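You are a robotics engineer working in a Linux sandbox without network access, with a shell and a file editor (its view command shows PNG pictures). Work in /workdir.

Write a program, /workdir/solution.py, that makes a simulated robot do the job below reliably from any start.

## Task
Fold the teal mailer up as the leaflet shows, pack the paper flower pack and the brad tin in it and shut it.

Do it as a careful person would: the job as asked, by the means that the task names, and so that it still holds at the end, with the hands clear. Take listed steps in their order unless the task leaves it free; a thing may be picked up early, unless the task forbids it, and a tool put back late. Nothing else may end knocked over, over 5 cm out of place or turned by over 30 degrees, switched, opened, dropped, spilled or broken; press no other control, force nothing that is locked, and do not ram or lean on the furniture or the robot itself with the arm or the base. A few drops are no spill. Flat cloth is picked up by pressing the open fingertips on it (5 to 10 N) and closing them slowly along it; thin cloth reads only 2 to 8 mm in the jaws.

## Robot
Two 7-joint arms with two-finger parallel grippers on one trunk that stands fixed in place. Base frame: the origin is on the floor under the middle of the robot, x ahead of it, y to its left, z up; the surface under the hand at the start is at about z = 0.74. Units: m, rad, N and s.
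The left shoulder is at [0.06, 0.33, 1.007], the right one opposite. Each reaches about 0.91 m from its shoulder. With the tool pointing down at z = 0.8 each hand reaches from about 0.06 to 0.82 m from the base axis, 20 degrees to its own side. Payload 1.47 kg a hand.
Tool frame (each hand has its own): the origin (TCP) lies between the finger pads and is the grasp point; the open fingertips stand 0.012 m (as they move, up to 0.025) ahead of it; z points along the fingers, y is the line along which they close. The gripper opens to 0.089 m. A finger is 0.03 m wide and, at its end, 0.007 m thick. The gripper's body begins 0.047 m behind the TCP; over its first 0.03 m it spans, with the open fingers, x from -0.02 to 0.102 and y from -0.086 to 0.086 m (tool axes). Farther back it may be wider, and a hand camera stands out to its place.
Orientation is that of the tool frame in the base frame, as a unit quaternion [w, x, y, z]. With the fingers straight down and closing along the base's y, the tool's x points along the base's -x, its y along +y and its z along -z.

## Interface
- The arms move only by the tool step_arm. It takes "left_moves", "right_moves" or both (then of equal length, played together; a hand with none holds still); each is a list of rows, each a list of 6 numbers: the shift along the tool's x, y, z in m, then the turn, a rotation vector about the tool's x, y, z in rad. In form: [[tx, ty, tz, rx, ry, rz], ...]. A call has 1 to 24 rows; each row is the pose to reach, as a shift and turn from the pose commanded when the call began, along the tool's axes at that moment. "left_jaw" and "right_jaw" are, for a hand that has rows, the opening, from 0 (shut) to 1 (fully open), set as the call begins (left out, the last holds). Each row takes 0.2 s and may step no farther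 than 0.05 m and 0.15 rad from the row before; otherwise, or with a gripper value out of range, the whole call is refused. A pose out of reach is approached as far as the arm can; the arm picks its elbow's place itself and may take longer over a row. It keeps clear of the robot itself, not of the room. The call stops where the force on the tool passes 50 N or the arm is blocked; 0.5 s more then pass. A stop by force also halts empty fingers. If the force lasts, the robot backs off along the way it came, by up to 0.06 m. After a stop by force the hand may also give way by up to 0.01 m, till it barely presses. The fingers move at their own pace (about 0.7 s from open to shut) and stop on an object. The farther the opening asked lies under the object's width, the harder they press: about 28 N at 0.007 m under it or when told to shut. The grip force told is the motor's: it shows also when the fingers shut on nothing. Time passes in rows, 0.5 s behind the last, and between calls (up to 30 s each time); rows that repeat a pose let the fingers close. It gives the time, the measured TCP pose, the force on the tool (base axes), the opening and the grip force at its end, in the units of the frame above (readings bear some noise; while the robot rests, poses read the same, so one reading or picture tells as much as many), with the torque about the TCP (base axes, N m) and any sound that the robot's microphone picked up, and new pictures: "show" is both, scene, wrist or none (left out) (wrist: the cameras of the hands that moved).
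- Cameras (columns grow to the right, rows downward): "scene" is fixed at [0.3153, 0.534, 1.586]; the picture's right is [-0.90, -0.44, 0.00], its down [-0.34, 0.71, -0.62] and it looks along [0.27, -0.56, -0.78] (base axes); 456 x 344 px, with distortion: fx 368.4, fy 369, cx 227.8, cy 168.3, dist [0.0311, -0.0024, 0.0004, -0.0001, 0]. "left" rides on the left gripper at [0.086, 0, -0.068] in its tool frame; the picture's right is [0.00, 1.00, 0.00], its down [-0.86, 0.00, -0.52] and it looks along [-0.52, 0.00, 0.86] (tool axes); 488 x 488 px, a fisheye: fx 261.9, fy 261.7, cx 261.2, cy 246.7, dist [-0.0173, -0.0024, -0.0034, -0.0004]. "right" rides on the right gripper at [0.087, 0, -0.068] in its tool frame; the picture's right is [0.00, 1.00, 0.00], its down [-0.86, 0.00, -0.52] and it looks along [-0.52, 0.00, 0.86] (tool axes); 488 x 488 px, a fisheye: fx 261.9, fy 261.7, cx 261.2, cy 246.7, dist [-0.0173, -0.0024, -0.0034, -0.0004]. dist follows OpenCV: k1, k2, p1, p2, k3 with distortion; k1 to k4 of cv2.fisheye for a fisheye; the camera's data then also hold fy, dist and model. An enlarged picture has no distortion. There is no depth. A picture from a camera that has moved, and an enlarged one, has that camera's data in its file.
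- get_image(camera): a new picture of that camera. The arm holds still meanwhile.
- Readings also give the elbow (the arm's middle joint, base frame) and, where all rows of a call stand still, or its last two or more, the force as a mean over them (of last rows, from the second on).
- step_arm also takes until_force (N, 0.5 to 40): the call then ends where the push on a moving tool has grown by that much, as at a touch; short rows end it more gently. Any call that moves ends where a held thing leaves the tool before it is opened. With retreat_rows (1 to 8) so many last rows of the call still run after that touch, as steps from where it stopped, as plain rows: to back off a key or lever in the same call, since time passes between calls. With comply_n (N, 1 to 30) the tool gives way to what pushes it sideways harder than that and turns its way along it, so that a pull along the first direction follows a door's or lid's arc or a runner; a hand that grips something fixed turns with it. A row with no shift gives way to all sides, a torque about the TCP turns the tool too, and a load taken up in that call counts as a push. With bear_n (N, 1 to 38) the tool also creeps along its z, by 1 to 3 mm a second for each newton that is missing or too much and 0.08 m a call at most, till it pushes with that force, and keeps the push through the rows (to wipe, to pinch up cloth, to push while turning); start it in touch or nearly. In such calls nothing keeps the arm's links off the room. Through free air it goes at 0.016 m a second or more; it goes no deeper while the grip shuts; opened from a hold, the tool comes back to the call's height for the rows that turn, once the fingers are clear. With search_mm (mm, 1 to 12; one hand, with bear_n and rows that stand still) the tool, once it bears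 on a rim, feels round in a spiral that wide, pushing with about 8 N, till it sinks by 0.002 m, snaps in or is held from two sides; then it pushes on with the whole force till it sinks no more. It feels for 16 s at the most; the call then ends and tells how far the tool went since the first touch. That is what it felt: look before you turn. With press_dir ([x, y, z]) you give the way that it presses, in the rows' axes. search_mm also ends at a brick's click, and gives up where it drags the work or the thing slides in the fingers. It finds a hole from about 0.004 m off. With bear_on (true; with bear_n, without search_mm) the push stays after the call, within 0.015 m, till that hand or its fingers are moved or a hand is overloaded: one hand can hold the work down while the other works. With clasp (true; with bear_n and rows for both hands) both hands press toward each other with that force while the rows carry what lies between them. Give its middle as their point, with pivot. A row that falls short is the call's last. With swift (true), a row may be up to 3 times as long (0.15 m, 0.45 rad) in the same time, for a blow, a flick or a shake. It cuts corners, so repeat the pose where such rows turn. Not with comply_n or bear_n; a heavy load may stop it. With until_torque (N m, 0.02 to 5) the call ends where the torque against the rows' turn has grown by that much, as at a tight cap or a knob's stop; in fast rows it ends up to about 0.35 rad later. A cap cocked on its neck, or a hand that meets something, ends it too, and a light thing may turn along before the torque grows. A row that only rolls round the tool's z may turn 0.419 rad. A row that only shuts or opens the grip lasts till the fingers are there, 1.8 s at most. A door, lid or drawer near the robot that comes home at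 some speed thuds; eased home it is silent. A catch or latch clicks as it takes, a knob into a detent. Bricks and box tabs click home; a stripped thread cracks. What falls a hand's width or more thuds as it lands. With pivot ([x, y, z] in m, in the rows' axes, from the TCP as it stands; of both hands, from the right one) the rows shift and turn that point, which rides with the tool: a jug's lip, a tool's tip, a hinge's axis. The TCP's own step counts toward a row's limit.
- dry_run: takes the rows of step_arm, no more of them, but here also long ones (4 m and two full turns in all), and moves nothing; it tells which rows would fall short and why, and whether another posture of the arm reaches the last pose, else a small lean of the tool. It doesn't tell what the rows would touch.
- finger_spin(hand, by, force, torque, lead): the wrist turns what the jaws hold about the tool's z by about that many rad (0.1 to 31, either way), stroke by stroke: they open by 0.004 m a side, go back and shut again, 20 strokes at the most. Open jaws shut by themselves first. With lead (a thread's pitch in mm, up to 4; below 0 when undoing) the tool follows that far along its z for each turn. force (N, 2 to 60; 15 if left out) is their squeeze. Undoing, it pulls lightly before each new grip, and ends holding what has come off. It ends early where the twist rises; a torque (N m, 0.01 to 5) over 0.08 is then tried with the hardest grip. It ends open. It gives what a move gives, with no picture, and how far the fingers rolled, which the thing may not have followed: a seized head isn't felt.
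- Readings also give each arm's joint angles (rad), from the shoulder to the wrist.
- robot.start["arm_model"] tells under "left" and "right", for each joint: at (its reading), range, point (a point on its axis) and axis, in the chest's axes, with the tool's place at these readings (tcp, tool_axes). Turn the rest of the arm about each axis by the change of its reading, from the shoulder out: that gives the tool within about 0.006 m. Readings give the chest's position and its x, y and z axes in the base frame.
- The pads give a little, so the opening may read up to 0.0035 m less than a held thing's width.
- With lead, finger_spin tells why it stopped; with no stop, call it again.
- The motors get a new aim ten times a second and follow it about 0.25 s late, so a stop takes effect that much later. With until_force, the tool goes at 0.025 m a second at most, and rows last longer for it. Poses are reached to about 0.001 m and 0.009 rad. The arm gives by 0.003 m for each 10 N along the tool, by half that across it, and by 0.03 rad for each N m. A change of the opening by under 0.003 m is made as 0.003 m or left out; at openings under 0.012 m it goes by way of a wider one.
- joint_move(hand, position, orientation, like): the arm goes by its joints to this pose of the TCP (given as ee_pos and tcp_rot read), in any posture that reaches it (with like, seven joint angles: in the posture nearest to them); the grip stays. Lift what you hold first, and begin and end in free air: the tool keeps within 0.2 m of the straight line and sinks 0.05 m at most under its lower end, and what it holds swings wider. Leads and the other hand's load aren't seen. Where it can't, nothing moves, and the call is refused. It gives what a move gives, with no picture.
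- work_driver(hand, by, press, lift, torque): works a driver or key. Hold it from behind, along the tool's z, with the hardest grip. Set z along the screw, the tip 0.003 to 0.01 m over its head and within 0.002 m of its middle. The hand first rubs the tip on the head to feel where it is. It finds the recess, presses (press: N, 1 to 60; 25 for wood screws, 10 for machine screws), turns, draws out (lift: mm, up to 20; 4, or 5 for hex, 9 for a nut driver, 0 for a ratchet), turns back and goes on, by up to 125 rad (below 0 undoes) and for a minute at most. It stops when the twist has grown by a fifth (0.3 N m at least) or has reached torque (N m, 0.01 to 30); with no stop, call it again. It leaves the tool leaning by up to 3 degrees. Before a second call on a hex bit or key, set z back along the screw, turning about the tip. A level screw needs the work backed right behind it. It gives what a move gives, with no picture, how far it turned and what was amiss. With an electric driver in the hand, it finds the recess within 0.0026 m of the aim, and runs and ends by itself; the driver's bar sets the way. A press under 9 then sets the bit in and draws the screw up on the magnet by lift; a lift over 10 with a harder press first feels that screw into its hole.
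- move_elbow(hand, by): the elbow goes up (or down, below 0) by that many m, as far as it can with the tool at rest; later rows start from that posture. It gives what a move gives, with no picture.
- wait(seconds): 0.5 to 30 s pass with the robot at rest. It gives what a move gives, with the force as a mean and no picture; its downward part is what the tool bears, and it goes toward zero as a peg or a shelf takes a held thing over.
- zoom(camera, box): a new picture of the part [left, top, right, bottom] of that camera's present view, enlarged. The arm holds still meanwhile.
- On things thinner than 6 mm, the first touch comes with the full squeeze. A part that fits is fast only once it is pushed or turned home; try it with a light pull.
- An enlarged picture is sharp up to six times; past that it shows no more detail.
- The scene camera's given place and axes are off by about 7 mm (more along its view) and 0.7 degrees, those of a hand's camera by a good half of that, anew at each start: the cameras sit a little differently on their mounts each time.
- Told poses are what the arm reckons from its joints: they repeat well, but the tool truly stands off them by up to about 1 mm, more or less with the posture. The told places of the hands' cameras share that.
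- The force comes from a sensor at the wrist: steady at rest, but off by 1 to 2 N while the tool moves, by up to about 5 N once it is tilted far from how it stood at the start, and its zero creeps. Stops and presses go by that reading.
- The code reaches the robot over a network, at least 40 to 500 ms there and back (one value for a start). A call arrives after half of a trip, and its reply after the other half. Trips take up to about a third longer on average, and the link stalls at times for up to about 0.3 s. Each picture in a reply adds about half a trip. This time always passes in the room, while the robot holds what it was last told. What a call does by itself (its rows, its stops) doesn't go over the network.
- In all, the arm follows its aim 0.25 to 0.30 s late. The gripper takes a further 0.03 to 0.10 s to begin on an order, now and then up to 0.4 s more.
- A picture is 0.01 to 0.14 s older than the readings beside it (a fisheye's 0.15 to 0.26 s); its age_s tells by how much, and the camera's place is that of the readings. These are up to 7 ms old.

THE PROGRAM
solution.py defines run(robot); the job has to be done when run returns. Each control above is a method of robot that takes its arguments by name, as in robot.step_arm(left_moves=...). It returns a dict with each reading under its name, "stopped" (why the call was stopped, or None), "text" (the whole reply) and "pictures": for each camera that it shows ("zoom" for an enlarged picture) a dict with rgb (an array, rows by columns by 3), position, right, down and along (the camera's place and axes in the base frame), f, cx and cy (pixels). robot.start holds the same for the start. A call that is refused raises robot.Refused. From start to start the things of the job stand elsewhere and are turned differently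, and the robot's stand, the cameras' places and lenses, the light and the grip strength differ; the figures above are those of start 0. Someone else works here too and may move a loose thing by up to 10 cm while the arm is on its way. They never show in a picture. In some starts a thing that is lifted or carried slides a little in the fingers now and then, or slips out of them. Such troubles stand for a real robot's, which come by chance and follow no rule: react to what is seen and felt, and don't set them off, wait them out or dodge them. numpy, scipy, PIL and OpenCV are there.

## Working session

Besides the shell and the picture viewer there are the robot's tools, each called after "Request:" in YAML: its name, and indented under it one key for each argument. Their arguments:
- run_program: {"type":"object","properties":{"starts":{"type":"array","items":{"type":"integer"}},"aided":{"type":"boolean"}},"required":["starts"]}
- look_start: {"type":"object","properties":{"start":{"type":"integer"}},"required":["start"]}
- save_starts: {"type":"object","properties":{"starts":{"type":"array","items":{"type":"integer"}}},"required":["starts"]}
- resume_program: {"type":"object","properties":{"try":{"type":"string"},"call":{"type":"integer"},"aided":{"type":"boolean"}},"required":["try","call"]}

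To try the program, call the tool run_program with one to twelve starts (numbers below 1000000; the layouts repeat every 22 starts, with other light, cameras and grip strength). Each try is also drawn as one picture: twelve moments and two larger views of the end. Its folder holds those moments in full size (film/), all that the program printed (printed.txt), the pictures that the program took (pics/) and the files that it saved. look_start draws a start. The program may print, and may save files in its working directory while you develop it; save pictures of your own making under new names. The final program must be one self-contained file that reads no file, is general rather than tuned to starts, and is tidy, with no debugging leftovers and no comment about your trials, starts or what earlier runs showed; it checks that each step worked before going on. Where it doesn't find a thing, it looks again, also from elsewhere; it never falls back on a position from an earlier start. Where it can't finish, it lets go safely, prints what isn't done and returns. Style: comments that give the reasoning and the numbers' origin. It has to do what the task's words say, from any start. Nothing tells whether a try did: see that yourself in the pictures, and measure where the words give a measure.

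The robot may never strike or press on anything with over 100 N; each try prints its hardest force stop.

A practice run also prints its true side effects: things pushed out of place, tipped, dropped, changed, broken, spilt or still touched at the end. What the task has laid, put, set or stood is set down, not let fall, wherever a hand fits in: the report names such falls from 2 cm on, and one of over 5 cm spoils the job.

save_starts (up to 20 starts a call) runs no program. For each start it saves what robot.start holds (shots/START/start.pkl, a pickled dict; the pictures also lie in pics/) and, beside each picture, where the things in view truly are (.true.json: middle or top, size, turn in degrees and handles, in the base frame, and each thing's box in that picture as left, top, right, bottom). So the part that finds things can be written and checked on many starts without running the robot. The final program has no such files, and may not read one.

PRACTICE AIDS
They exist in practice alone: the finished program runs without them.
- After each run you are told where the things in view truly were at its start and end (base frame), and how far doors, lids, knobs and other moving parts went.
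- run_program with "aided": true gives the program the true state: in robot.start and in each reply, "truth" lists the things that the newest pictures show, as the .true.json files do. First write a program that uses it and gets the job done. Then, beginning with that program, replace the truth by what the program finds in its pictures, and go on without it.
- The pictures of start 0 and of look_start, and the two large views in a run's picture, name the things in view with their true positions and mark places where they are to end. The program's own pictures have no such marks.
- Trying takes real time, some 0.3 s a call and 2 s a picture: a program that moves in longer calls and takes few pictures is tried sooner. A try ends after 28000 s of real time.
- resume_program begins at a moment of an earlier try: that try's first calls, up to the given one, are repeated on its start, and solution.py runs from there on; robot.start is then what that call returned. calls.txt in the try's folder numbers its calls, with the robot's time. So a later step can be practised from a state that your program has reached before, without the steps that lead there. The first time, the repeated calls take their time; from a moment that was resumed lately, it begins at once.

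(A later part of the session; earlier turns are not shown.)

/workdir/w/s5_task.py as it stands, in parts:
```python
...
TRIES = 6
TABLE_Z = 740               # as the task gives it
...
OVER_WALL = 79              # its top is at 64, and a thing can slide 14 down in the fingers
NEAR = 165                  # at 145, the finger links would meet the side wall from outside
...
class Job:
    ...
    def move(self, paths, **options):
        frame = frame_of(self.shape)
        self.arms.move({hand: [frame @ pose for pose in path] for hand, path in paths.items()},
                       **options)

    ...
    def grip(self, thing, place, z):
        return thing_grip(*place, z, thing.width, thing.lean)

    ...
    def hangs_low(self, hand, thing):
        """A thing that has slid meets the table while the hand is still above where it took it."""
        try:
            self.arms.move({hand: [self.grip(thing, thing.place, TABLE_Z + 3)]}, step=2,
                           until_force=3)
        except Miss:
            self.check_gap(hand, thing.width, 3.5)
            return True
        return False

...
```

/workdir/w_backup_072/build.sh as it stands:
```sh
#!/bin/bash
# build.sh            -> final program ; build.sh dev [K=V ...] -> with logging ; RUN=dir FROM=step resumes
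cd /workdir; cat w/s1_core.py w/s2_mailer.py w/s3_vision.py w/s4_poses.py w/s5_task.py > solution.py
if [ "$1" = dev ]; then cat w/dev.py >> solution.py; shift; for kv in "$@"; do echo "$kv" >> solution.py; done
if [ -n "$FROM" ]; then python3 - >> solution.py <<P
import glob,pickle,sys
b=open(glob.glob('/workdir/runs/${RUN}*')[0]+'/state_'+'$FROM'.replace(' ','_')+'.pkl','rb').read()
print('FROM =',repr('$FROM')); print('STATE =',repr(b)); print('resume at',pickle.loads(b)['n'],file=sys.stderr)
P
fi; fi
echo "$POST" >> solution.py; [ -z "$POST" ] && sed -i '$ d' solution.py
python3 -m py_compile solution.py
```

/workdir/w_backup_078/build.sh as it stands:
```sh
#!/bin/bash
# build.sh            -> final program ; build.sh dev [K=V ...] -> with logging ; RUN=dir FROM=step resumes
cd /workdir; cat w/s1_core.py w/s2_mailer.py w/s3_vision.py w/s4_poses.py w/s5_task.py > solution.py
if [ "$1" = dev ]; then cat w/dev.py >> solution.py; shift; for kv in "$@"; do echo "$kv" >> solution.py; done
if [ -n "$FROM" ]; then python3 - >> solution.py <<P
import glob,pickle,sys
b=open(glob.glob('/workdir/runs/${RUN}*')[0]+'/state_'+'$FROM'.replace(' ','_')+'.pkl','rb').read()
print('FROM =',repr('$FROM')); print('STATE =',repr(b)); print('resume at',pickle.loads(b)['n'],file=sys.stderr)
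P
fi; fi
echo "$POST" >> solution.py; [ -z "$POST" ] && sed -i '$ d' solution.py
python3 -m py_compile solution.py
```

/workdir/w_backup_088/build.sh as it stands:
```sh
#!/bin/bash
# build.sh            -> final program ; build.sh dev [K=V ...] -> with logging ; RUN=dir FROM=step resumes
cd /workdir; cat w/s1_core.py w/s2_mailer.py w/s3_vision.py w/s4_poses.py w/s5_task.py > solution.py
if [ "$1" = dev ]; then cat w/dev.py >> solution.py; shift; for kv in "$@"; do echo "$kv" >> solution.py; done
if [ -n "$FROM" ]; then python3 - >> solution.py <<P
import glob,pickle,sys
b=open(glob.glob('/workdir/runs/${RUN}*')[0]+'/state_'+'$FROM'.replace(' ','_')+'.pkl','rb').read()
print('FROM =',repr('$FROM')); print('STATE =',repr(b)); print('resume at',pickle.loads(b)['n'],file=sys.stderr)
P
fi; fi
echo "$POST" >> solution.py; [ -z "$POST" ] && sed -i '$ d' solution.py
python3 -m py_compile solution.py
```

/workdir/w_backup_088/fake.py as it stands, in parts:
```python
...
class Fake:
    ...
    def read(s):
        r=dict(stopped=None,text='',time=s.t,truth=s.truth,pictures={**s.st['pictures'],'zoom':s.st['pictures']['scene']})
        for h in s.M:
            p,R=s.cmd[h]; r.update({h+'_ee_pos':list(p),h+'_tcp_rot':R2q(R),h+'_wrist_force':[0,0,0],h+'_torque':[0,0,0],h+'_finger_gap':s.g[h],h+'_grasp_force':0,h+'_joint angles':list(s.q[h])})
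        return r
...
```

```bash
cd /workdir && python3 - <<'E'
p='w/s5_task.py'
s=open(p).read()
old='''        """A thing that has slid meets the table while the hand is still above where it took it."""
        try:
            self.arms.move({hand: [self.grip(thing, thing.place, TABLE_Z + 3)]}, step=2,
                           until_force=3)
'''
new='''        """Feel for the table: a thing that meets it 5 early has slid by a third of the grip's
        depth, and may have been dragged askew."""
        try:
            self.arms.move({hand: [self.grip(thing, thing.place, TABLE_Z + 5)]}, step=2,
                           until_force=3)
'''
assert s.count(old)==1
open(p,'w').write(s.replace(old,new))
E
w/build.sh; cp solution.py w/plain_114.py; awk 'length>100' solution.py; diff w/plain_106.py solution.py
```

```text
973c973
< TRIES = 4
---
> TRIES = 6
976a977,978
> OVER_WALL = 79              # its top is at 64, and a thing can slide 14 down in the fingers
> NEAR = 165                  # at 145, the finger links would meet the side wall from outside
1288a1291,1295
>     def lay_on_table(self, hand, thing, place, lift):
>         self.carry_thing(hand, thing, place, lift)
>         self.set_down(hand, thing, TABLE_Z)
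>         self.lift_off(hand)
> 
1297,1299c1304
<         self.carry_thing(hand, thing, vec(*self.spot_for(thing, shapes), SIDE[hand] * 60), 9)
<         self.set_down(hand, thing, TABLE_Z)
<         self.lift_off(hand)
---
>         self.lay_on_table(hand, thing, vec(*self.spot_for(thing, shapes), SIDE[hand] * 60), 9)
1349,1350c1354,1358
<         self.carry_thing(hand, thing, self.in_tray(2, side * 150, side * 10), 9)
<         self.carry_thing(hand, thing, self.in_tray(2, min(thing.slot, DROP)), WALL + 12)
---
>         self.carry_thing(hand, thing, self.in_tray(2, side * NEAR, side * 10), 9)
>         if self.hangs_low(hand, thing):
>             self.lay_on_table(hand, thing, beside, 15)
>             raise Miss(f"the {thing.name} has slid in the fingers")
>         self.carry_thing(hand, thing, self.in_tray(2, min(thing.slot, DROP)), OVER_WALL)
1355,1356c1363
<             self.carry_thing(hand, thing, beside, WALL + 12)
<             self.set_down(hand, thing, TABLE_Z)
---
>             self.lay_on_table(hand, thing, beside, OVER_WALL)
1358a1366,1376
> 
>     def hangs_low(self, hand, thing):
>         """Feel for the table: a thing that meets it 5 early has slid by a third of the grip's
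>         depth, and may have been dragged askew."""
>         try:
>             self.arms.move({hand: [self.grip(thing, thing.place, TABLE_Z + 5)]}, step=2,
>                            until_force=3)
>         except Miss:
>             self.check_gap(hand, thing.width, 3.5)
>             return True
>         return False
```

Request:
run_program:
  starts: [8012,8013,8014,8015,8016,8017,8018,8019,8020,8021,8022]

```text
start 8012: the program ran to its end; ended at 1071 s after 515 calls; force stops 0; side effects: none; picture: runs/114_start8012/film.png
truly, at the start (base frame, m): teal mailer middle [0.553, -0.062, 0.741], turned -104.0 degrees; paper flower pack middle [0.612, 0.23, 0.749], turned 126.0 degrees; teal mailer inside top [0.557, -0.063, 0.743], turned -104.0 degrees; brad tin middle [0.639, -0.376, 0.749], turned -65.0 degrees; teal mailer left inner wall middle [0.599, 0.119, 0.741], turned to 0.0 degrees (shut 90.0, open 0.0); teal mailer left wall top middle [0.59, 0.086, 0.741], turned to 0.0 degrees (shut 90.0, open 0.0); teal mailer left outer wall middle [0.582, 0.054, 0.741], turned to -0.0 degrees (shut 90.0, open 0.0); teal mailer left front ear middle [0.499, 0.063, 0.741], turned to -0.0 degrees (shut 90.0, open 0.0); teal mailer right front ear middle [0.446, -0.147, 0.741], turned to -0.0 degrees (shut 90.0, open 0.0); teal mailer right inner wall middle [0.508, -0.242, 0.741], turned to 0.0 degrees (shut 90.0, open 0.0); teal mailer right wall top middle [0.516, -0.21, 0.741], turned to 0.0 degrees (shut 90.0, open 0.0); teal mailer left back ear middle [0.66, 0.023, 0.741], turned to 0.0 degrees (shut 90.0, open 0.0); teal mailer right outer wall middle [0.524, -0.177, 0.741], turned to -0.0 degrees (shut 90.0, open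 0.0); teal mailer front wall middle [0.472, -0.041, 0.741], turned to 0.0 degrees (shut 90.0, open 0.0); teal mailer right back ear middle [0.607, -0.187, 0.741], turned to 0.0 degrees (shut 90.0, open 0.0); teal mailer left lid wing middle [0.739, -0.006, 0.741], turned to 0.0 degrees (shut 90.0, open 0.0)
truly, at the end (base frame, m): teal mailer left wall top middle [0.505, 0.086, 0.803], turned to 89.6 degrees (shut 90.0, open 0.0); teal mailer right wall top middle [0.508, -0.084, 0.803], turned to 86.7 degrees (shut 90.0, open 0.0); teal mailer left outer wall middle [0.504, 0.089, 0.772], turned to 89.5 degrees (shut 90.0, open 0.0); teal mailer left lid wing middle [0.505, 0.078, 0.779], turned to 88.9 degrees (shut 90.0, open 0.0); teal mailer right outer wall middle [0.508, -0.088, 0.772], turned to 89.6 degrees (shut 90.0, open 0.0); teal mailer right lid wing middle [0.508, -0.076, 0.779], turned to 88.9 degrees (shut 90.0, open 0.0); teal mailer left inner wall middle [0.505, 0.082, 0.773], turned to 89.7 degrees (shut 90.0, open 0.0); teal mailer right inner wall middle [0.508, -0.08, 0.773], turned to 92.6 degrees (shut 90.0, open 0.0); teal mailer lid middle [0.506, 0.001, 0.802], turned to 89.5 degrees (shut 90.0, open 0.0); teal mailer back wall middle [0.559, 0.002, 0.772], turned to 91.3 degrees (shut 90.0, open 0.0); teal mailer front wall middle [0.452, 0.0, 0.772], turned to 89.1 degrees (shut 90.0, open 0.0)
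truly, parts that move: teal mailer left inner wall turns from 90 (shut) to 0 (open) degrees: 0 at the start, 0 to 109.4 on the way, 89.7 at the end; teal mailer left wall top turns from 90 (shut) to 0 (open) degrees: 0 at the start, 0 to 99.4 on the way, 89.6 at the end; teal mailer left outer wall turns from 90 (shut) to 0 (open) degrees: -0 at the start, -1.3 to 90.4 on the way, 89.5 at the end; teal mailer left front ear turns from 90 (shut) to 0 (open) degrees: -0 at the start, -0 to 172 on the way, 89.5 at the end; teal mailer right front ear turns from 90 (shut) to 0 (open) degrees: -0 at the start, -0 to 172 on the way, 89.5 at the end; teal mailer right inner wall turns from 90 (shut) to 0 (open) degrees: 0 at the start, 0 to 110 on the way, 92.6 at the end; teal mailer right wall top turns from 90 (shut) to 0 (open) degrees: 0 at the start, 0 to 99.1 on the way, 86.7 at the end; teal mailer left back ear turns from 90 (shut) to 0 (open) degrees: 0 at the start, -0.3 to 172 on the way, 89.5 at the end

start 8013: the program ran to its end; ended at 1028 s after 603 calls; force stops 0; side effects: none; picture: runs/114_start8013/film.png
truly, at the start (base frame, m): teal mailer middle [0.485, 0.025, 0.741], turned -62.0 degrees; paper flower pack middle [0.522, 0.246, 0.749], turned 61.0 degrees; teal mailer inside top [0.488, 0.027, 0.743], turned -62.0 degrees; brad tin middle [0.56, -0.325, 0.749], turned -125.0 degrees; teal mailer left lid wing middle [0.586, 0.191, 0.741], turned to 0.0 degrees (shut 90.0, open 0.0); teal mailer left back ear middle [0.507, 0.159, 0.741], turned to 0.0 degrees (shut 90.0, open 0.0); teal mailer lid middle [0.632, 0.103, 0.741], turned to -0.0 degrees (shut 90.0, open 0.0); teal mailer tuck flap middle [0.702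, 0.139, 0.741], turned to -0.0 degrees (shut 90.0, open 0.0); teal mailer back wall middle [0.559, 0.064, 0.741], turned to -0.0 degrees (shut 90.0, open 0.0); teal mailer left outer wall middle [0.429, 0.13, 0.741], turned to -0.0 degrees (shut 90.0, open 0.0); teal mailer left wall top middle [0.414, 0.16, 0.741], turned to 0.0 degrees (shut 90.0, open 0.0); teal mailer left inner wall middle [0.398, 0.19, 0.741], turned to 0.0 degrees (shut 90.0, open 0.0); teal mailer right lid wing middle [0.679, 0.015, 0.741], turned to 0.0 degrees (shut 90.0, open 0.0); teal mailer right front ear middle [0.462, -0.109, 0.741], turned to -0.0 degrees (shut 90.0, open 0.0); teal mailer right back ear middle [0.609, -0.032, 0.741], turned to 0.0 degrees (shut 90.0, open 0.0); teal mailer left front ear middle [0.361, 0.082, 0.741], turned to -0.0 degrees (shut 90.0, open 0.0)
truly, at the end (base frame, m): teal mailer right wall top middle [0.496, -0.087, 0.803], turned to 89.5 degrees (shut 90.0, open 0.0); teal mailer left wall top middle [0.494, 0.083, 0.803], turned to 89.4 degrees (shut 90.0, open 0.0); teal mailer right outer wall middle [0.496, -0.09, 0.772], turned to 89.5 degrees (shut 90.0, open 0.0); teal mailer right lid wing middle [0.496, -0.079, 0.779], turned to 89.0 degrees (shut 90.0, open 0.0); teal mailer left outer wall middle [0.494, 0.087, 0.772], turned to 89.5 degrees (shut 90.0, open 0.0); teal mailer right inner wall middle [0.496, -0.083, 0.773], turned to 89.9 degrees (shut 90.0, open 0.0); teal mailer left lid wing middle [0.495, 0.076, 0.779], turned to 89.0 degrees (shut 90.0, open 0.0); teal mailer left inner wall middle [0.494, 0.08, 0.773], turned to 90.0 degrees (shut 90.0, open 0.0); teal mailer lid middle [0.495, -0.002, 0.801], turned to 90.5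 degrees (shut 90.0, open 0.0); teal mailer back wall middle [0.548, -0.001, 0.772], turned to 91.3 degrees (shut 90.0, open 0.0); teal mailer front wall middle [0.441, -0.002, 0.772], turned to 89.1 degrees (shut 90.0, open 0.0); mailer leaflet middle [0.9, -0.1, 0.873], turned -86.0 degrees
truly, parts that move: teal mailer left lid wing turns from 90 (shut) to 0 (open) degrees: 0 at the start, -0.1 to 91.5 on the way, 89 at the end; teal mailer left back ear turns from 90 (shut) to 0 (open) degrees: 0 at the start, -0.2 to 172 on the way, 89.5 at the end; teal mailer lid turns from 90 (shut) to 0 (open) degrees: -0 at the start, -0 to 90.5 on the way, 90.5 at the end; teal mailer tuck flap turns from 90 (shut) to 0 (open) degrees: -0 at the start, -0.4 to 103.7 on the way, 89.1 at the end; teal mailer back wall turns from 90 (shut) to 0 (open) degrees: -0 at the start, -0 to 136.8 on the way, 91.3 at the end; teal mailer left outer wall turns from 90 (shut) to 0 (open) degrees: -0 at the start, -1.5 to 90.4 on the way, 89.5 at the end; teal mailer left wall top turns from 90 (shut) to 0 (open) degrees: 0 at the start, 0 to 99 on the way, 89.4 at the end; teal mailer left inner wall turns from 90 (shut) to 0 (open) degrees: 0 at the start, 0 to 99 on the way, 90 at the end
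paper flower pack packed: the paper flower pack has slid in the fingers
paper flower pack packed: the paper flower pack has slid in the fingers

start 8014: the program ran to its end; ended at 945 s after 514 calls; force stops 0; side effects: none; picture: runs/114_start8014/film.png
truly, at the start (base frame, m): teal mailer middle [0.585, 0.125, 0.741], turned -60.0 degrees; paper flower pack middle [0.625, 0.369, 0.749], turned 77.0 degrees; teal mailer inside top [0.588, 0.127, 0.743], turned -60.0 degrees; brad tin middle [0.651, -0.275, 0.749], turned -106.0 degrees; teal mailer right front ear middle [0.568, -0.01, 0.741], turned to -0.0 degrees (shut 90.0, open 0.0); teal mailer front wall middle [0.512, 0.083, 0.741], turned to 0.0 degrees (shut 90.0, open 0.0); teal mailer right outer wall middle [0.645, 0.022, 0.741], turned to -0.0 degrees (shut 90.0, open 0.0); teal mailer right wall top middle [0.662, -0.007, 0.741], turned to 0.0 degrees (shut 90.0, open 0.0); teal mailer right inner wall middle [0.678, -0.036, 0.741], turned to 0.0 degrees (shut 90.0, open 0.0); teal mailer left front ear middle [0.459, 0.177, 0.741], turned to -0.0 degrees (shut 90.0, open 0.0); teal mailer right back ear middle [0.711, 0.073, 0.741], turned to 0.0 degrees (shut 90.0, open 0.0); teal mailer left outer wall middle [0.525, 0.228, 0.741], turned to -0.0 degrees (shut 90.0, open 0.0); teal mailer back wall middle [0.658, 0.167, 0.741], turned to -0.0 degrees (shut 90.0, open 0.0)
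truly, at the end (base frame, m): teal mailer right wall top middle [0.512, -0.087, 0.803], turned to 87.5 degrees (shut 90.0, open 0.0); teal mailer left wall top middle [0.51, 0.084, 0.802], turned to 91.9 degrees (shut 90.0, open 0.0); teal mailer right outer wall middle [0.512, -0.09, 0.772], turned to 89.5 degrees (shut 90.0, open 0.0); teal mailer right lid wing middle [0.512, -0.079, 0.779], turned to 88.9 degrees (shut 90.0, open 0.0); teal mailer left outer wall middle [0.51, 0.087, 0.772], turned to 89.6 degrees (shut 90.0, open 0.0); teal mailer left lid wing middle [0.51, 0.076, 0.779], turned to 88.9 degrees (shut 90.0, open 0.0); teal mailer right inner wall middle [0.511, -0.083, 0.773], turned to 91.8 degrees (shut 90.0, open 0.0); teal mailer left inner wall middle [0.51, 0.08, 0.772], turned to 87.5 degrees (shut 90.0, open 0.0); teal mailer lid middle [0.511, -0.002, 0.802], turned to 89.7 degrees (shut 90.0, open 0.0); teal mailer front wall middle [0.457, -0.002, 0.772], turned to 89.1 degrees (shut 90.0, open 0.0); teal mailer back wall middle [0.564, -0.001, 0.772], turned to 91.3 degrees (shut 90.0, open 0.0)
truly, parts that move: teal mailer right front ear turns from 90 (shut) to 0 (open) degrees: -0 at the start, -0 to 172 on the way, 89.5 at the end; teal mailer front wall turns from 90 (shut) to 0 (open) degrees: 0 at the start, -0.1 to 92.6 on the way, 89.1 at the end; teal mailer right outer wall turns from 90 (shut) to 0 (open) degrees: -0 at the start, -0 to 90.4 on the way, 89.5 at the end; teal mailer right wall top turns from 90 (shut) to 0 (open) degrees: 0 at the start, 0 to 99 on the way, 87.5 at the end; teal mailer right inner wall turns from 90 (shut) to 0 (open) degrees: 0 at the start, 0 to 108.9 on the way, 91.8 at the end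; teal mailer left front ear turns from 90 (shut) to 0 (open) degrees: -0 at the start, -0 to 172 on the way, 89.5 at the end; teal mailer right back ear turns from 90 (shut) to 0 (open) degrees: 0 at the start, 0 to 172 on the way, 89.5 at the end; teal mailer left outer wall turns from 90 (shut) to 0 (open) degrees: -0 at the start, -1.3 to 90.4 on the way, 89.6 at the end

start 8015: the program ran to its end; ended at 1034 s after 544 calls; force stops 0; side effects: none; picture: runs/114_start8015/film.png
truly, at the start (base frame, m): teal mailer middle [0.551, -0.014, 0.741], turned -106.0 degrees; paper flower pack middle [0.539, 0.272, 0.749], turned -165.0 degrees; teal mailer inside top [0.555, -0.015, 0.743], turned -106.0 degrees; brad tin middle [0.574, -0.402, 0.749], turned -27.0 degrees; teal mailer left front ear middle [0.5, 0.113, 0.741], turned to -0.0 degrees (shut 90.0, open 0.0); teal mailer right inner wall middle [0.501, -0.193, 0.741], turned to 0.0 degrees (shut 90.0, open 0.0); teal mailer front wall middle [0.47, 0.009, 0.741], turned to 0.0 degrees (shut 90.0, open 0.0); teal mailer right wall top middle [0.51, -0.161, 0.741], turned to 0.0 degrees (shut 90.0, open 0.0); teal mailer left outer wall middle [0.583, 0.101, 0.741], turned to -0.0 degrees (shut 90.0, open 0.0); teal mailer left wall top middle [0.592, 0.134, 0.741], turned to 0.0 degrees (shut 90.0, open 0.0); teal mailer left inner wall middle [0.601, 0.166, 0.741], turned to 0.0 degrees (shut 90.0, open 0.0); teal mailer right outer wall middle [0.519, -0.128, 0.741], turned to -0.0 degrees (shut 90.0, open 0.0); teal mailer right front ear middle [0.442, -0.096, 0.741], turned to -0.0 degrees (shut 90.0, open 0.0); teal mailer right back ear middle [0.601, -0.14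, 0.741], turned to 0.0 degrees (shut 90.0, open 0.0); teal mailer left back ear middle [0.659, 0.069, 0.741], turned to 0.0 degrees (shut 90.0, open 0.0); teal mailer back wall middle [0.632, -0.036, 0.741], turned to -0.0 degrees (shut 90.0, open 0.0)
truly, at the end (base frame, m): teal mailer left wall top middle [0.495, 0.086, 0.802], turned to 90.6 degrees (shut 90.0, open 0.0); teal mailer right wall top middle [0.495, -0.085, 0.802], turned to 90.7 degrees (shut 90.0, open 0.0); teal mailer left outer wall middle [0.495, 0.089, 0.772], turned to 89.5 degrees (shut 90.0, open 0.0); teal mailer right outer wall middle [0.495, -0.088, 0.772], turned to 89.5 degrees (shut 90.0, open 0.0); teal mailer left lid wing middle [0.496, 0.078, 0.779], turned to 88.9 degrees (shut 90.0, open 0.0); teal mailer right lid wing middle [0.496, -0.077, 0.779], turned to 88.9 degrees (shut 90.0, open 0.0); teal mailer left inner wall middle [0.495, 0.082, 0.772], turned to 88.8 degrees (shut 90.0, open 0.0); teal mailer right inner wall middle [0.495, -0.081, 0.772], turned to 88.6 degrees (shut 90.0, open 0.0); teal mailer lid middle [0.495, 0.0, 0.801], turned to 90.0 degrees (shut 90.0, open 0.0); teal mailer back wall middle [0.548, 0.0, 0.772], turned to 91.2 degrees (shut 90.0, open 0.0); teal mailer front wall middle [0.441, 0.0, 0.772], turned to 89.1 degrees (shut 90.0, open 0.0); mailer leaflet middle [0.933, -0.13, 0.873], turned -94.0 degrees
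truly, parts that move: teal mailer left front ear turns from 90 (shut) to 0 (open) degrees: -0 at the start, -0.1 to 172 on the way, 89.5 at the end; teal mailer right inner wall turns from 90 (shut) to 0 (open) degrees: 0 at the start, 0 to 100.2 on the way, 88.6 at the end; teal mailer front wall turns from 90 (shut) to 0 (open) degrees: 0 at the start, -0.1 to 90.6 on the way, 89.1 at the end; teal mailer right wall top turns from 90 (shut) to 0 (open) degrees: 0 at the start, 0 to 99.3 on the way, 90.7 at the end; teal mailer left outer wall turns from 90 (shut) to 0 (open) degrees: -0 at the start, -1.2 to 90.4 on the way, 89.5 at the end; teal mailer left wall top turns from 90 (shut) to 0 (open) degrees: 0 at the start, 0 to 99.2 on the way, 90.6 at the end; teal mailer left inner wall turns from 90 (shut) to 0 (open) degrees: 0 at the start, 0 to 109.7 on the way, 88.8 at the end; teal mailer right outer wall turns from 90 (shut) to 0 (open) degrees: -0 at the start, -0 to 90.4 on the way, 89.5 at the end

start 8016: the program ran to its end; ended at 1027 s after 533 calls; force stops 0; side effects: none; picture: runs/114_start8016/film.png
truly, at the start (base frame, m): teal mailer middle [0.51, -0.024, 0.741], turned -82.0 degrees; paper flower pack middle [0.509, 0.353, 0.749], turned -17.0 degrees; teal mailer inside top [0.514, -0.024, 0.743], turned -82.0 degrees; brad tin middle [0.579, -0.311, 0.749], turned 151.0 degrees; teal mailer right front ear middle [0.442, -0.143, 0.741], turned to -0.0 degrees (shut 90.0, open 0.0); teal mailer right outer wall middle [0.526, -0.142, 0.741], turned to -0.0 degrees (shut 90.0, open 0.0); teal mailer right wall top middle [0.53, -0.176, 0.741], turned to 0.0 degrees (shut 90.0, open 0.0); teal mailer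 right inner wall middle [0.535, -0.209, 0.741], turned to 0.0 degrees (shut 90.0, open 0.0); teal mailer front wall middle [0.427, -0.035, 0.741], turned to 0.0 degrees (shut 90.0, open 0.0); teal mailer right back ear middle [0.606, -0.121, 0.741], turned to 0.0 degrees (shut 90.0, open 0.0); teal mailer left wall top middle [0.49, 0.127, 0.741], turned to 0.0 degrees (shut 90.0, open 0.0); teal mailer left inner wall middle [0.485, 0.16, 0.741], turned to 0.0 degrees (shut 90.0, open 0.0); teal mailer left outer wall middle [0.494, 0.094, 0.741], turned to -0.0 degrees (shut 90.0, open 0.0); teal mailer left front ear middle [0.414, 0.072, 0.741], turned to -0.0 degrees (shut 90.0, open 0.0); teal mailer back wall middle [0.593, -0.013, 0.741], turned to -0.0 degrees (shut 90.0, open 0.0); teal mailer left back ear middle [0.577, 0.094, 0.741], turned to 0.0 degrees (shut 90.0, open 0.0)
truly, at the end (base frame, m): teal mailer left wall top middle [0.494, 0.087, 0.803], turned to 88.5 degrees (shut 90.0, open 0.0); teal mailer right wall top middle [0.496, -0.083, 0.803], turned to 89.7 degrees (shut 90.0, open 0.0); teal mailer left outer wall middle [0.494, 0.09, 0.772], turned to 89.5 degrees (shut 90.0, open 0.0); teal mailer right outer wall middle [0.496, -0.087, 0.772], turned to 89.5 degrees (shut 90.0, open 0.0); teal mailer left lid wing middle [0.494, 0.079, 0.779], turned to 88.9 degrees (shut 90.0, open 0.0); teal mailer right lid wing middle [0.497, -0.076, 0.779], turned to 88.9 degrees (shut 90.0, open 0.0); teal mailer left inner wall middle [0.494, 0.083, 0.773], turned to 90.8 degrees (shut 90.0, open 0.0); teal mailer right inner wall middle [0.496, -0.08, 0.773], turned to 89.6 degrees (shut 90.0, open 0.0); teal mailer lid middle [0.495, 0.002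, 0.801], turned to 90.0 degrees (shut 90.0, open 0.0); teal mailer back wall middle [0.548, 0.003, 0.772], turned to 91.3 degrees (shut 90.0, open 0.0); teal mailer front wall middle [0.441, 0.001, 0.772], turned to 89.1 degrees (shut 90.0, open 0.0)
truly, parts that move: teal mailer right front ear turns from 90 (shut) to 0 (open) degrees: -0 at the start, -0 to 172 on the way, 89.5 at the end; teal mailer right outer wall turns from 90 (shut) to 0 (open) degrees: -0 at the start, -0 to 90.4 on the way, 89.5 at the end; teal mailer right wall top turns from 90 (shut) to 0 (open) degrees: 0 at the start, 0 to 98.3 on the way, 89.7 at the end; teal mailer right inner wall turns from 90 (shut) to 0 (open) degrees: 0 at the start, 0 to 99.2 on the way, 89.6 at the end; teal mailer front wall turns from 90 (shut) to 0 (open) degrees: 0 at the start, -0.2 to 90.8 on the way, 89.1 at the end; teal mailer right back ear turns from 90 (shut) to 0 (open) degrees: 0 at the start, 0 to 172 on the way, 89.5 at the end; teal mailer left wall top turns from 90 (shut) to 0 (open) degrees: 0 at the start, 0 to 99.1 on the way, 88.5 at the end; teal mailer left inner wall turns from 90 (shut) to 0 (open) degrees: 0 at the start, 0 to 110 on the way, 90.8 at the end

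start 8017: the program ran to its end; ended at 1149 s after 606 calls; force stops 0; side effects: none; picture: runs/114_start8017/film.png
truly, at the start (base frame, m): teal mailer middle [0.598, 0.081, 0.741], turned -57.0 degrees; paper flower pack middle [0.664, 0.335, 0.749], turned -37.0 degrees; teal mailer inside top [0.601, 0.083, 0.743], turned -57.0 degrees; brad tin middle [0.628, -0.219, 0.749], turned -178.0 degrees; teal mailer front wall middle [0.527, 0.035, 0.741], turned to 0.0 degrees (shut 90.0, open 0.0); teal mailer right front ear middle [0.587, -0.055, 0.741], turned to -0.0 degrees (shut 90.0, open 0.0); teal mailer left front ear middle [0.469, 0.127, 0.741], turned to -0.0 degrees (shut 90.0, open 0.0)
truly, at the end (base frame, m): teal mailer right wall top middle [0.509, -0.086, 0.803], turned to 89.0 degrees (shut 90.0, open 0.0); teal mailer left wall top middle [0.507, 0.084, 0.802], turned to 91.0 degrees (shut 90.0, open 0.0); teal mailer right outer wall middle [0.509, -0.089, 0.772], turned to 89.5 degrees (shut 90.0, open 0.0); teal mailer left outer wall middle [0.507, 0.088, 0.772], turned to 89.5 degrees (shut 90.0, open 0.0); teal mailer right lid wing middle [0.509, -0.078, 0.779], turned to 88.9 degrees (shut 90.0, open 0.0); teal mailer left lid wing middle [0.508, 0.077, 0.779], turned to 88.9 degrees (shut 90.0, open 0.0); teal mailer right inner wall middle [0.508, -0.082, 0.773], turned to 90.3 degrees (shut 90.0, open 0.0); teal mailer left inner wall middle [0.507, 0.081, 0.772], turned to 88.4 degrees (shut 90.0, open 0.0); teal mailer lid middle [0.508, -0.001, 0.802], turned to 89.8 degrees (shut 90.0, open 0.0); teal mailer back wall middle [0.561, -0.001, 0.772], turned to 91.3 degrees (shut 90.0, open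 0.0); teal mailer front wall middle [0.454, -0.001, 0.772], turned to 89.1 degrees (shut 90.0, open 0.0)
truly, parts that move: teal mailer front wall turns from 90 (shut) to 0 (open) degrees: 0 at the start, 0 to 94.3 on the way, 89.1 at the end; teal mailer right front ear turns from 90 (shut) to 0 (open) degrees: -0 at the start, -0 to 172 on the way, 89.5 at the end; teal mailer left front ear turns from 90 (shut) to 0 (open) degrees: -0 at the start, -0.1 to 172 on the way, 89.5 at the end; teal mailer left inner wall turns from 90 (shut) to 0 (open) degrees: 0 at the start, 0 to 109.5 on the way, 88.4 at the end; teal mailer left wall top turns from 90 (shut) to 0 (open) degrees: 0 at the start, 0 to 99.4 on the way, 91 at the end; teal mailer left outer wall turns from 90 (shut) to 0 (open) degrees: -0 at the start, -1.6 to 90.4 on the way, 89.5 at the end; teal mailer left back ear turns from 90 (shut) to 0 (open) degrees: 0 at the start, -0.5 to 172 on the way, 89.5 at the end; teal mailer left lid wing turns from 90 (shut) to 0 (open) degrees: 0 at the start, -0.3 to 91.8 on the way, 88.9 at the end
brad tin packed: the right jaws hold 40.7 mm instead of 49

start 8018: the program ran to its end; ended at 937 s after 530 calls; force stops 0; side effects: none; picture: runs/114_start8018/film.png
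truly, at the start (base frame, m): teal mailer middle [0.461, 0.081, 0.741], turned -77.0 degrees; paper flower pack middle [0.538, 0.397, 0.749], turned -59.0 degrees; teal mailer inside top [0.465, 0.082, 0.743], turned -77.0 degrees; brad tin middle [0.489, -0.297, 0.749], turned -149.0 degrees; teal mailer right inner wall middle [0.503, -0.101, 0.741], turned to 0.0 degrees (shut 90.0, open 0.0); teal mailer right wall top middle [0.495, -0.068, 0.741], turned to 0.0 degrees (shut 90.0, open 0.0); teal mailer right front ear middle [0.405, -0.044, 0.741], turned to -0.0 degrees (shut 90.0, open 0.0); teal mailer right outer wall middle [0.488, -0.035, 0.741], turned to -0.0 degrees (shut 90.0, open 0.0); teal mailer left inner wall middle [0.419, 0.262, 0.741], turned to 0.0 degrees (shut 90.0, open 0.0); teal mailer left wall top middle [0.426, 0.229, 0.741], turned to 0.0 degrees (shut 90.0, open 0.0); teal mailer right back ear middle [0.566, -0.006, 0.741], turned to 0.0 degrees (shut 90.0, open 0.0); teal mailer left outer wall middle [0.434, 0.197, 0.741], turned to -0.0 degrees (shut 90.0, open 0.0); teal mailer left front ear middle [0.356, 0.168, 0.741], turned to -0.0 degrees (shut 90.0, open 0.0); teal mailer front wall middle [0.379, 0.062, 0.741], turned to 0.0 degrees (shut 90.0, open 0.0); teal mailer left back ear middle [0.517, 0.205, 0.741], turned to 0.0 degrees (shut 90.0, open 0.0); teal mailer back wall middle [0.543, 0.1, 0.741], turned to -0.0 degrees (shut 90.0, open 0.0)
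truly, at the end (base frame, m): teal mailer left wall top middle [0.494, 0.087, 0.803], turned to 88.8 degrees (shut 90.0, open 0.0); teal mailer right wall top middle [0.495, -0.083, 0.803], turned to 87.4 degrees (shut 90.0, open 0.0); teal mailer left outer wall middle [0.494, 0.09, 0.772], turned to 89.5 degrees (shut 90.0, open 0.0); teal mailer right outer wall middle [0.495, -0.087, 0.772], turned to 89.5 degrees (shut 90.0, open 0.0); teal mailer left lid wing middle [0.494, 0.079, 0.779], turned to 88.9 degrees (shut 90.0, open 0.0); teal mailer right lid wing middle [0.496, -0.076, 0.779], turned to 88.9 degrees (shut 90.0, open 0.0); teal mailer left inner wall middle [0.494, 0.083, 0.773], turned to 90.5 degrees (shut 90.0, open 0.0); teal mailer right inner wall middle [0.495, -0.08, 0.773], turned to 92.0 degrees (shut 90.0, open 0.0); teal mailer lid middle [0.495, 0.002, 0.801], turned to 90.0 degrees (shut 90.0, open 0.0); teal mailer back wall middle [0.547, 0.002, 0.772], turned to 91.3 degrees (shut 90.0, open 0.0); teal mailer front wall middle [0.44, 0.001, 0.772], turned to 89.1 degrees (shut 90.0, open 0.0); mailer leaflet middle [0.909, 0.055, 0.873], turned -89.0 degrees
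truly, parts that move: teal mailer right inner wall turns from 90 (shut) to 0 (open) degrees: 0 at the start, 0 to 110.1 on the way, 92 at the end; teal mailer right wall top turns from 90 (shut) to 0 (open) degrees: 0 at the start, 0 to 99 on the way, 87.4 at the end; teal mailer right front ear turns from 90 (shut) to 0 (open) degrees: -0 at the start, -0 to 172 on the way, 89.5 at the end; teal mailer right outer wall turns from 90 (shut) to 0 (open) degrees: -0 at the start, -0 to 90.4 on the way, 89.5 at the end; teal mailer left inner wall turns from 90 (shut) to 0 (open) degrees: 0 at the start, 0 to 108.8 on the way, 90.5 at the end; teal mailer left wall top turns from 90 (shut) to 0 (open) degrees: 0 at the start, 0 to 98.7 on the way, 88.8 at the end; teal mailer right back ear turns from 90 (shut) to 0 (open) degrees: 0 at the start, 0 to 171 on the way, 89.5 at the end; teal mailer left outer wall turns from 90 (shut) to 0 (open) degrees: -0 at the start, -1.2 to 90.4 on the way, 89.5 at the end

start 8019: the program ran to its end; ended at 1095 s after 560 calls; force stops 0; side effects: none; picture: runs/114_start8019/film.png
truly, at the start (base frame, m): teal mailer middle [0.491, -0.131, 0.741], turned -90.0 degrees; paper flower pack middle [0.537, 0.154, 0.749], turned 13.0 degrees; teal mailer inside top [0.495, -0.131, 0.743], turned -90.0 degrees; brad tin middle [0.531, -0.4, 0.749], turned -105.0 degrees; teal mailer left inner wall middle [0.493, 0.055, 0.741], turned to 0.0 degrees (shut 90.0, open 0.0); teal mailer left wall top middle [0.492, 0.022, 0.741], turned to 0.0 degrees (shut 90.0, open 0.0); teal mailer left outer wall middle [0.492, -0.012, 0.741], turned to -0.0 degrees (shut 90.0, open 0.0); teal mailer left front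 ear middle [0.409, -0.022, 0.741], turned to -0.0 degrees (shut 90.0, open 0.0); teal mailer right inner wall middle [0.49, -0.317, 0.741], turned to 0.0 degrees (shut 90.0, open 0.0); teal mailer left back ear middle [0.575, -0.023, 0.741], turned to 0.0 degrees (shut 90.0, open 0.0); teal mailer right wall top middle [0.49, -0.283, 0.741], turned to 0.0 degrees (shut 90.0, open 0.0); teal mailer right outer wall middle [0.49, -0.25, 0.741], turned to -0.0 degrees (shut 90.0, open 0.0); teal mailer front wall middle [0.407, -0.13, 0.741], turned to 0.0 degrees (shut 90.0, open 0.0); teal mailer right back ear middle [0.573, -0.24, 0.741], turned to 0.0 degrees (shut 90.0, open 0.0); teal mailer right front ear middle [0.408, -0.238, 0.741], turned to -0.0 degrees (shut 90.0, open 0.0); teal mailer left lid wing middle [0.659, -0.033, 0.741], turned to 0.0 degrees (shut 90.0, open 0.0)
truly, at the end (base frame, m): teal mailer left wall top middle [0.495, 0.085, 0.803], turned to 89.3 degrees (shut 90.0, open 0.0); teal mailer right wall top middle [0.497, -0.085, 0.803], turned to 86.9 degrees (shut 90.0, open 0.0); teal mailer left outer wall middle [0.495, 0.089, 0.772], turned to 89.5 degrees (shut 90.0, open 0.0); teal mailer right outer wall middle [0.497, -0.088, 0.772], turned to 89.6 degrees (shut 90.0, open 0.0); teal mailer left lid wing middle [0.496, 0.078, 0.779], turned to 88.9 degrees (shut 90.0, open 0.0); teal mailer right lid wing middle [0.497, -0.077, 0.779], turned to 88.9 degrees (shut 90.0, open 0.0); teal mailer left inner wall middle [0.495, 0.082, 0.773], turned to 90.0 degrees (shut 90.0, open 0.0); teal mailer right inner wall middle [0.497, -0.081, 0.773], turned to 92.5 degrees (shut 90.0, open 0.0); teal mailer lid middle [0.496, 0.0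, 0.802], turned to 89.8 degrees (shut 90.0, open 0.0); teal mailer back wall middle [0.549, 0.001, 0.772], turned to 91.2 degrees (shut 90.0, open 0.0); teal mailer tuck flap middle [0.445, 0.0, 0.774], turned to 89.8 degrees (shut 90.0, open 0.0); teal mailer front wall middle [0.442, 0.0, 0.772], turned to 89.1 degrees (shut 90.0, open 0.0); mailer leaflet middle [0.91, -0.067, 0.873], turned -96.0 degrees
truly, parts that move: teal mailer left inner wall turns from 90 (shut) to 0 (open) degrees: 0 at the start, 0 to 108.2 on the way, 90 at the end; teal mailer left wall top turns from 90 (shut) to 0 (open) degrees: 0 at the start, 0 to 98.3 on the way, 89.3 at the end; teal mailer left outer wall turns from 90 (shut) to 0 (open) degrees: -0 at the start, -1 to 90.4 on the way, 89.5 at the end; teal mailer left front ear turns from 90 (shut) to 0 (open) degrees: -0 at the start, -0.1 to 172 on the way, 89.5 at the end; teal mailer right inner wall turns from 90 (shut) to 0 (open) degrees: 0 at the start, 0 to 110.1 on the way, 92.5 at the end; teal mailer left back ear turns from 90 (shut) to 0 (open) degrees: 0 at the start, -0.4 to 172 on the way, 89.5 at the end; teal mailer right wall top turns from 90 (shut) to 0 (open) degrees: 0 at the start, 0 to 98.8 on the way, 86.9 at the end; teal mailer right outer wall turns from 90 (shut) to 0 (open) degrees: -0 at the start, -0 to 90.4 on the way, 89.6 at the end
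paper flower pack packed: stopped in row 1 (left hand): the force on the tool changed by as much as was asked; the commanded pose now lies on the row's line, as far along as the tool got

start 8020: the program ran to its end; ended at 941 s after 513 calls; force stops 0; side effects: none; picture: runs/114_start8020/film.png
truly, at the start (base frame, m): teal mailer middle [0.595, -0.079, 0.741], turned -94.0 degrees; paper flower pack middle [0.592, 0.265, 0.749], turned -92.0 degrees; teal mailer inside top [0.599, -0.08, 0.743], turned -94.0 degrees; brad tin middle [0.676, -0.352, 0.749], turned -164.0 degrees; teal mailer left front ear middle [0.52, 0.034, 0.741], turned to -0.0 degrees (shut 90.0, open 0.0); teal mailer left inner wall middle [0.607, 0.106, 0.741], turned to 0.0 degrees (shut 90.0, open 0.0); teal mailer right front ear middle [0.506, -0.183, 0.741], turned to -0.0 degrees (shut 90.0, open 0.0); teal mailer left wall top middle [0.605, 0.073, 0.741], turned to 0.0 degrees (shut 90.0, open 0.0); teal mailer left outer wall middle [0.603, 0.039, 0.741], turned to -0.0 degrees (shut 90.0, open 0.0); teal mailer front wall middle [0.512, -0.074, 0.741], turned to 0.0 degrees (shut 90.0, open 0.0); teal mailer right wall top middle [0.586, -0.232, 0.741], turned to 0.0 degrees (shut 90.0, open 0.0); teal mailer right inner wall middle [0.584, -0.265, 0.741], turned to 0.0 degrees (shut 90.0, open 0.0); teal mailer right outer wall middle [0.588, -0.198, 0.741], turned to -0.0 degrees (shut 90.0, open 0.0); teal mailer left back ear middle [0.685, 0.024, 0.741], turned to 0.0 degrees (shut 90.0, open 0.0); teal mailer right back ear middle [0.671, -0.193, 0.741], turned to 0.0 degrees (shut 90.0, open 0.0); teal mailer back wall middle [0.679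, -0.085, 0.741], turned to -0.0 degrees (shut 90.0, open 0.0)
truly, at the end (base frame, m): teal mailer right wall top middle [0.508, -0.085, 0.803], turned to 90.3 degrees (shut 90.0, open 0.0); teal mailer left wall top middle [0.508, 0.086, 0.802], turned to 91.8 degrees (shut 90.0, open 0.0); teal mailer right outer wall middle [0.508, -0.088, 0.772], turned to 89.5 degrees (shut 90.0, open 0.0); teal mailer left outer wall middle [0.508, 0.089, 0.772], turned to 89.6 degrees (shut 90.0, open 0.0); teal mailer right lid wing middle [0.509, -0.077, 0.779], turned to 89.0 degrees (shut 90.0, open 0.0); teal mailer left lid wing middle [0.509, 0.078, 0.779], turned to 88.9 degrees (shut 90.0, open 0.0); teal mailer right inner wall middle [0.508, -0.081, 0.772], turned to 89.0 degrees (shut 90.0, open 0.0); teal mailer left inner wall middle [0.508, 0.082, 0.772], turned to 87.6 degrees (shut 90.0, open 0.0); teal mailer lid middle [0.508, 0.001, 0.801], turned to 90.5 degrees (shut 90.0, open 0.0); teal mailer back wall middle [0.561, 0.001, 0.772], turned to 91.3 degrees (shut 90.0, open 0.0); teal mailer front wall middle [0.454, 0.001, 0.772], turned to 89.1 degrees (shut 90.0, open 0.0)
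truly, parts that move: teal mailer left front ear turns from 90 (shut) to 0 (open) degrees: -0 at the start, -0 to 172 on the way, 89.5 at the end; teal mailer left inner wall turns from 90 (shut) to 0 (open) degrees: 0 at the start, 0 to 109.5 on the way, 87.6 at the end; teal mailer right front ear turns from 90 (shut) to 0 (open) degrees: -0 at the start, -0 to 172 on the way, 89.5 at the end; teal mailer left wall top turns from 90 (shut) to 0 (open) degrees: 0 at the start, 0 to 99.3 on the way, 91.8 at the end; teal mailer left outer wall turns from 90 (shut) to 0 (open) degrees: -0 at the start, -1.2 to 90.4 on the way, 89.6 at the end; teal mailer front wall turns from 90 (shut) to 0 (open) degrees: 0 at the start, 0 to 95.3 on the way, 89.1 at the end; teal mailer right wall top turns from 90 (shut) to 0 (open) degrees: 0 at the start, 0 to 99 on the way, 90.3 at the end; teal mailer right inner wall turns from 90 (shut) to 0 (open) degrees: 0 at the start, 0 to 99.1 on the way, 89 at the end

start 8021: the program ran to its end; ended at 920 s after 532 calls; force stops 0; side effects: none; picture: runs/114_start8021/film.png
truly, at the start (base frame, m): teal mailer middle [0.536, -0.007, 0.741], turned -84.0 degrees; paper flower pack middle [0.558, 0.322, 0.749], turned 82.0 degrees; teal mailer inside top [0.54, -0.007, 0.743], turned -84.0 degrees; brad tin middle [0.56, -0.358, 0.749], turned 81.0 degrees; teal mailer right front ear middle [0.465, -0.124, 0.741], turned to -0.0 degrees (shut 90.0, open 0.0); teal mailer right wall top middle [0.552, -0.159, 0.741], turned to 0.0 degrees (shut 90.0, open 0.0); teal mailer right outer wall middle [0.549, -0.125, 0.741], turned to -0.0 degrees (shut 90.0, open 0.0); teal mailer right inner wall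 middle [0.556, -0.192, 0.741], turned to 0.0 degrees (shut 90.0, open 0.0); teal mailer front wall middle [0.453, -0.016, 0.741], turned to 0.0 degrees (shut 90.0, open 0.0); teal mailer left front ear middle [0.442, 0.092, 0.741], turned to -0.0 degrees (shut 90.0, open 0.0); teal mailer left wall top middle [0.519, 0.145, 0.741], turned to 0.0 degrees (shut 90.0, open 0.0); teal mailer left inner wall middle [0.516, 0.178, 0.741], turned to 0.0 degrees (shut 90.0, open 0.0); teal mailer left outer wall middle [0.523, 0.111, 0.741], turned to -0.0 degrees (shut 90.0, open 0.0); teal mailer right back ear middle [0.63, -0.106, 0.741], turned to 0.0 degrees (shut 90.0, open 0.0); teal mailer left back ear middle [0.606, 0.11, 0.741], turned to 0.0 degrees (shut 90.0, open 0.0); teal mailer back wall middle [0.62, 0.002, 0.741], turned to -0.0 degrees (shut 90.0, open 0.0)
truly, at the end (base frame, m): teal mailer right wall top middle [0.494, -0.085, 0.803], turned to 89.6 degrees (shut 90.0, open 0.0); teal mailer left wall top middle [0.49, 0.085, 0.802], turned to 91.9 degrees (shut 90.0, open 0.0); teal mailer right outer wall middle [0.494, -0.088, 0.772], turned to 89.5 degrees (shut 90.0, open 0.0); teal mailer left outer wall middle [0.49, 0.089, 0.772], turned to 89.6 degrees (shut 90.0, open 0.0); teal mailer right lid wing middle [0.494, -0.077, 0.779], turned to 89.0 degrees (shut 90.0, open 0.0); teal mailer left lid wing middle [0.491, 0.077, 0.779], turned to 88.9 degrees (shut 90.0, open 0.0); teal mailer right inner wall middle [0.494, -0.081, 0.773], turned to 89.8 degrees (shut 90.0, open 0.0); teal mailer left inner wall middle [0.491, 0.081, 0.772], turned to 87.5 degrees (shut 90.0, open 0.0); teal mailer lid middle [0.492, 0.0, 0.801], turned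 to 90.3 degrees (shut 90.0, open 0.0); teal mailer back wall middle [0.545, 0.001, 0.772], turned to 91.3 degrees (shut 90.0, open 0.0); teal mailer front wall middle [0.438, -0.001, 0.772], turned to 89.1 degrees (shut 90.0, open 0.0)
truly, parts that move: teal mailer right front ear turns from 90 (shut) to 0 (open) degrees: -0 at the start, -0 to 172 on the way, 89.5 at the end; teal mailer right wall top turns from 90 (shut) to 0 (open) degrees: 0 at the start, 0 to 99 on the way, 89.6 at the end; teal mailer right outer wall turns from 90 (shut) to 0 (open) degrees: -0 at the start, -0 to 90.4 on the way, 89.5 at the end; teal mailer right inner wall turns from 90 (shut) to 0 (open) degrees: 0 at the start, 0 to 105.7 on the way, 89.8 at the end; teal mailer front wall turns from 90 (shut) to 0 (open) degrees: 0 at the start, -0.1 to 90.9 on the way, 89.1 at the end; teal mailer left front ear turns from 90 (shut) to 0 (open) degrees: -0 at the start, -0 to 172 on the way, 89.5 at the end; teal mailer left wall top turns from 90 (shut) to 0 (open) degrees: 0 at the start, 0 to 99.2 on the way, 91.9 at the end; teal mailer left inner wall turns from 90 (shut) to 0 (open) degrees: 0 at the start, 0 to 108.8 on the way, 87.5 at the end

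start 8022: the program ran to its end; ended at 901 s after 516 calls; force stops 0; side effects: none; picture: runs/114_start8022/film.png
truly, at the start (base frame, m): teal mailer middle [0.595, 0.042, 0.741], turned -96.0 degrees; paper flower pack middle [0.651, 0.362, 0.749], turned 169.0 degrees; teal mailer inside top [0.599, 0.041, 0.743], turned -96.0 degrees; brad tin middle [0.676, -0.166, 0.749], turned -83.0 degrees; teal mailer right front ear middle [0.501, -0.057, 0.741], turned to -0.0 degrees (shut 90.0, open 0.0); teal mailer right inner wall middle [0.574, -0.143, 0.741], turned to 0.0 degrees (shut 90.0, open 0.0); teal mailer right wall top middle [0.578, -0.11, 0.741], turned to 0.0 degrees (shut 90.0, open 0.0); teal mailer right outer wall middle [0.582, -0.077, 0.741], turned to -0.0 degrees (shut 90.0, open 0.0); teal mailer front wall middle [0.511, 0.051, 0.741], turned to 0.0 degrees (shut 90.0, open 0.0); teal mailer right back ear middle [0.665, -0.075, 0.741], turned to 0.0 degrees (shut 90.0, open 0.0); teal mailer back wall middle [0.678, 0.033, 0.741], turned to -0.0 degrees (shut 90.0, open 0.0); teal mailer left front ear middle [0.524, 0.159, 0.741], turned to -0.0 degrees (shut 90.0, open 0.0); teal mailer right lid wing middle [0.749, -0.075, 0.741], turned to 0.0 degrees (shut 90.0, open 0.0); teal mailer left outer wall middle [0.608, 0.16, 0.741], turned to -0.0 degrees (shut 90.0, open 0.0)
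truly, at the end (base frame, m): teal mailer left wall top middle [0.504, 0.085, 0.803], turned to 88.9 degrees (shut 90.0, open 0.0); teal mailer right wall top middle [0.505, -0.085, 0.803], turned to 89.1 degrees (shut 90.0, open 0.0); teal mailer left outer wall middle [0.504, 0.088, 0.772], turned to 89.5 degrees (shut 90.0, open 0.0); teal mailer right outer wall middle [0.505, -0.089, 0.772], turned to 89.5 degrees (shut 90.0, open 0.0); teal mailer left lid wing middle [0.505, 0.077, 0.779], turned to 88.9 degrees (shut 90.0, open 0.0); teal mailer right lid wing middle [0.506, -0.078, 0.779], turned to 88.9 degrees (shut 90.0, open 0.0); teal mailer left inner wall middle [0.504, 0.081, 0.773], turned to 90.5 degrees (shut 90.0, open 0.0); teal mailer right inner wall middle [0.505, -0.082, 0.773], turned to 90.2 degrees (shut 90.0, open 0.0); teal mailer lid middle [0.505, 0.0, 0.802], turned to 89.7 degrees (shut 90.0, open 0.0); teal mailer back wall middle [0.558, 0.0, 0.772], turned to 91.2 degrees (shut 90.0, open 0.0); teal mailer front wall middle [0.451, 0.0, 0.772], turned to 89.1 degrees (shut 90.0, open 0.0)
truly, parts that move: teal mailer right front ear turns from 90 (shut) to 0 (open) degrees: -0 at the start, -0 to 172 on the way, 89.5 at the end; teal mailer right inner wall turns from 90 (shut) to 0 (open) degrees: 0 at the start, 0 to 109 on the way, 90.2 at the end; teal mailer right wall top turns from 90 (shut) to 0 (open) degrees: 0 at the start, 0 to 99 on the way, 89.1 at the end; teal mailer right outer wall turns from 90 (shut) to 0 (open) degrees: -0 at the start, -0 to 90.4 on the way, 89.5 at the end; teal mailer front wall turns from 90 (shut) to 0 (open) degrees: 0 at the start, -0.1 to 95.1 on the way, 89.1 at the end; teal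 mailer right back ear turns from 90 (shut) to 0 (open) degrees: 0 at the start, 0 to 172 on the way, 89.5 at the end; teal mailer back wall turns from 90 (shut) to 0 (open) degrees: -0 at the start, -1 to 136.5 on the way, 91.2 at the end; teal mailer left front ear turns from 90 (shut) to 0 (open) degrees: -0 at the start, -0 to 172 on the way, 89.5 at the end
```

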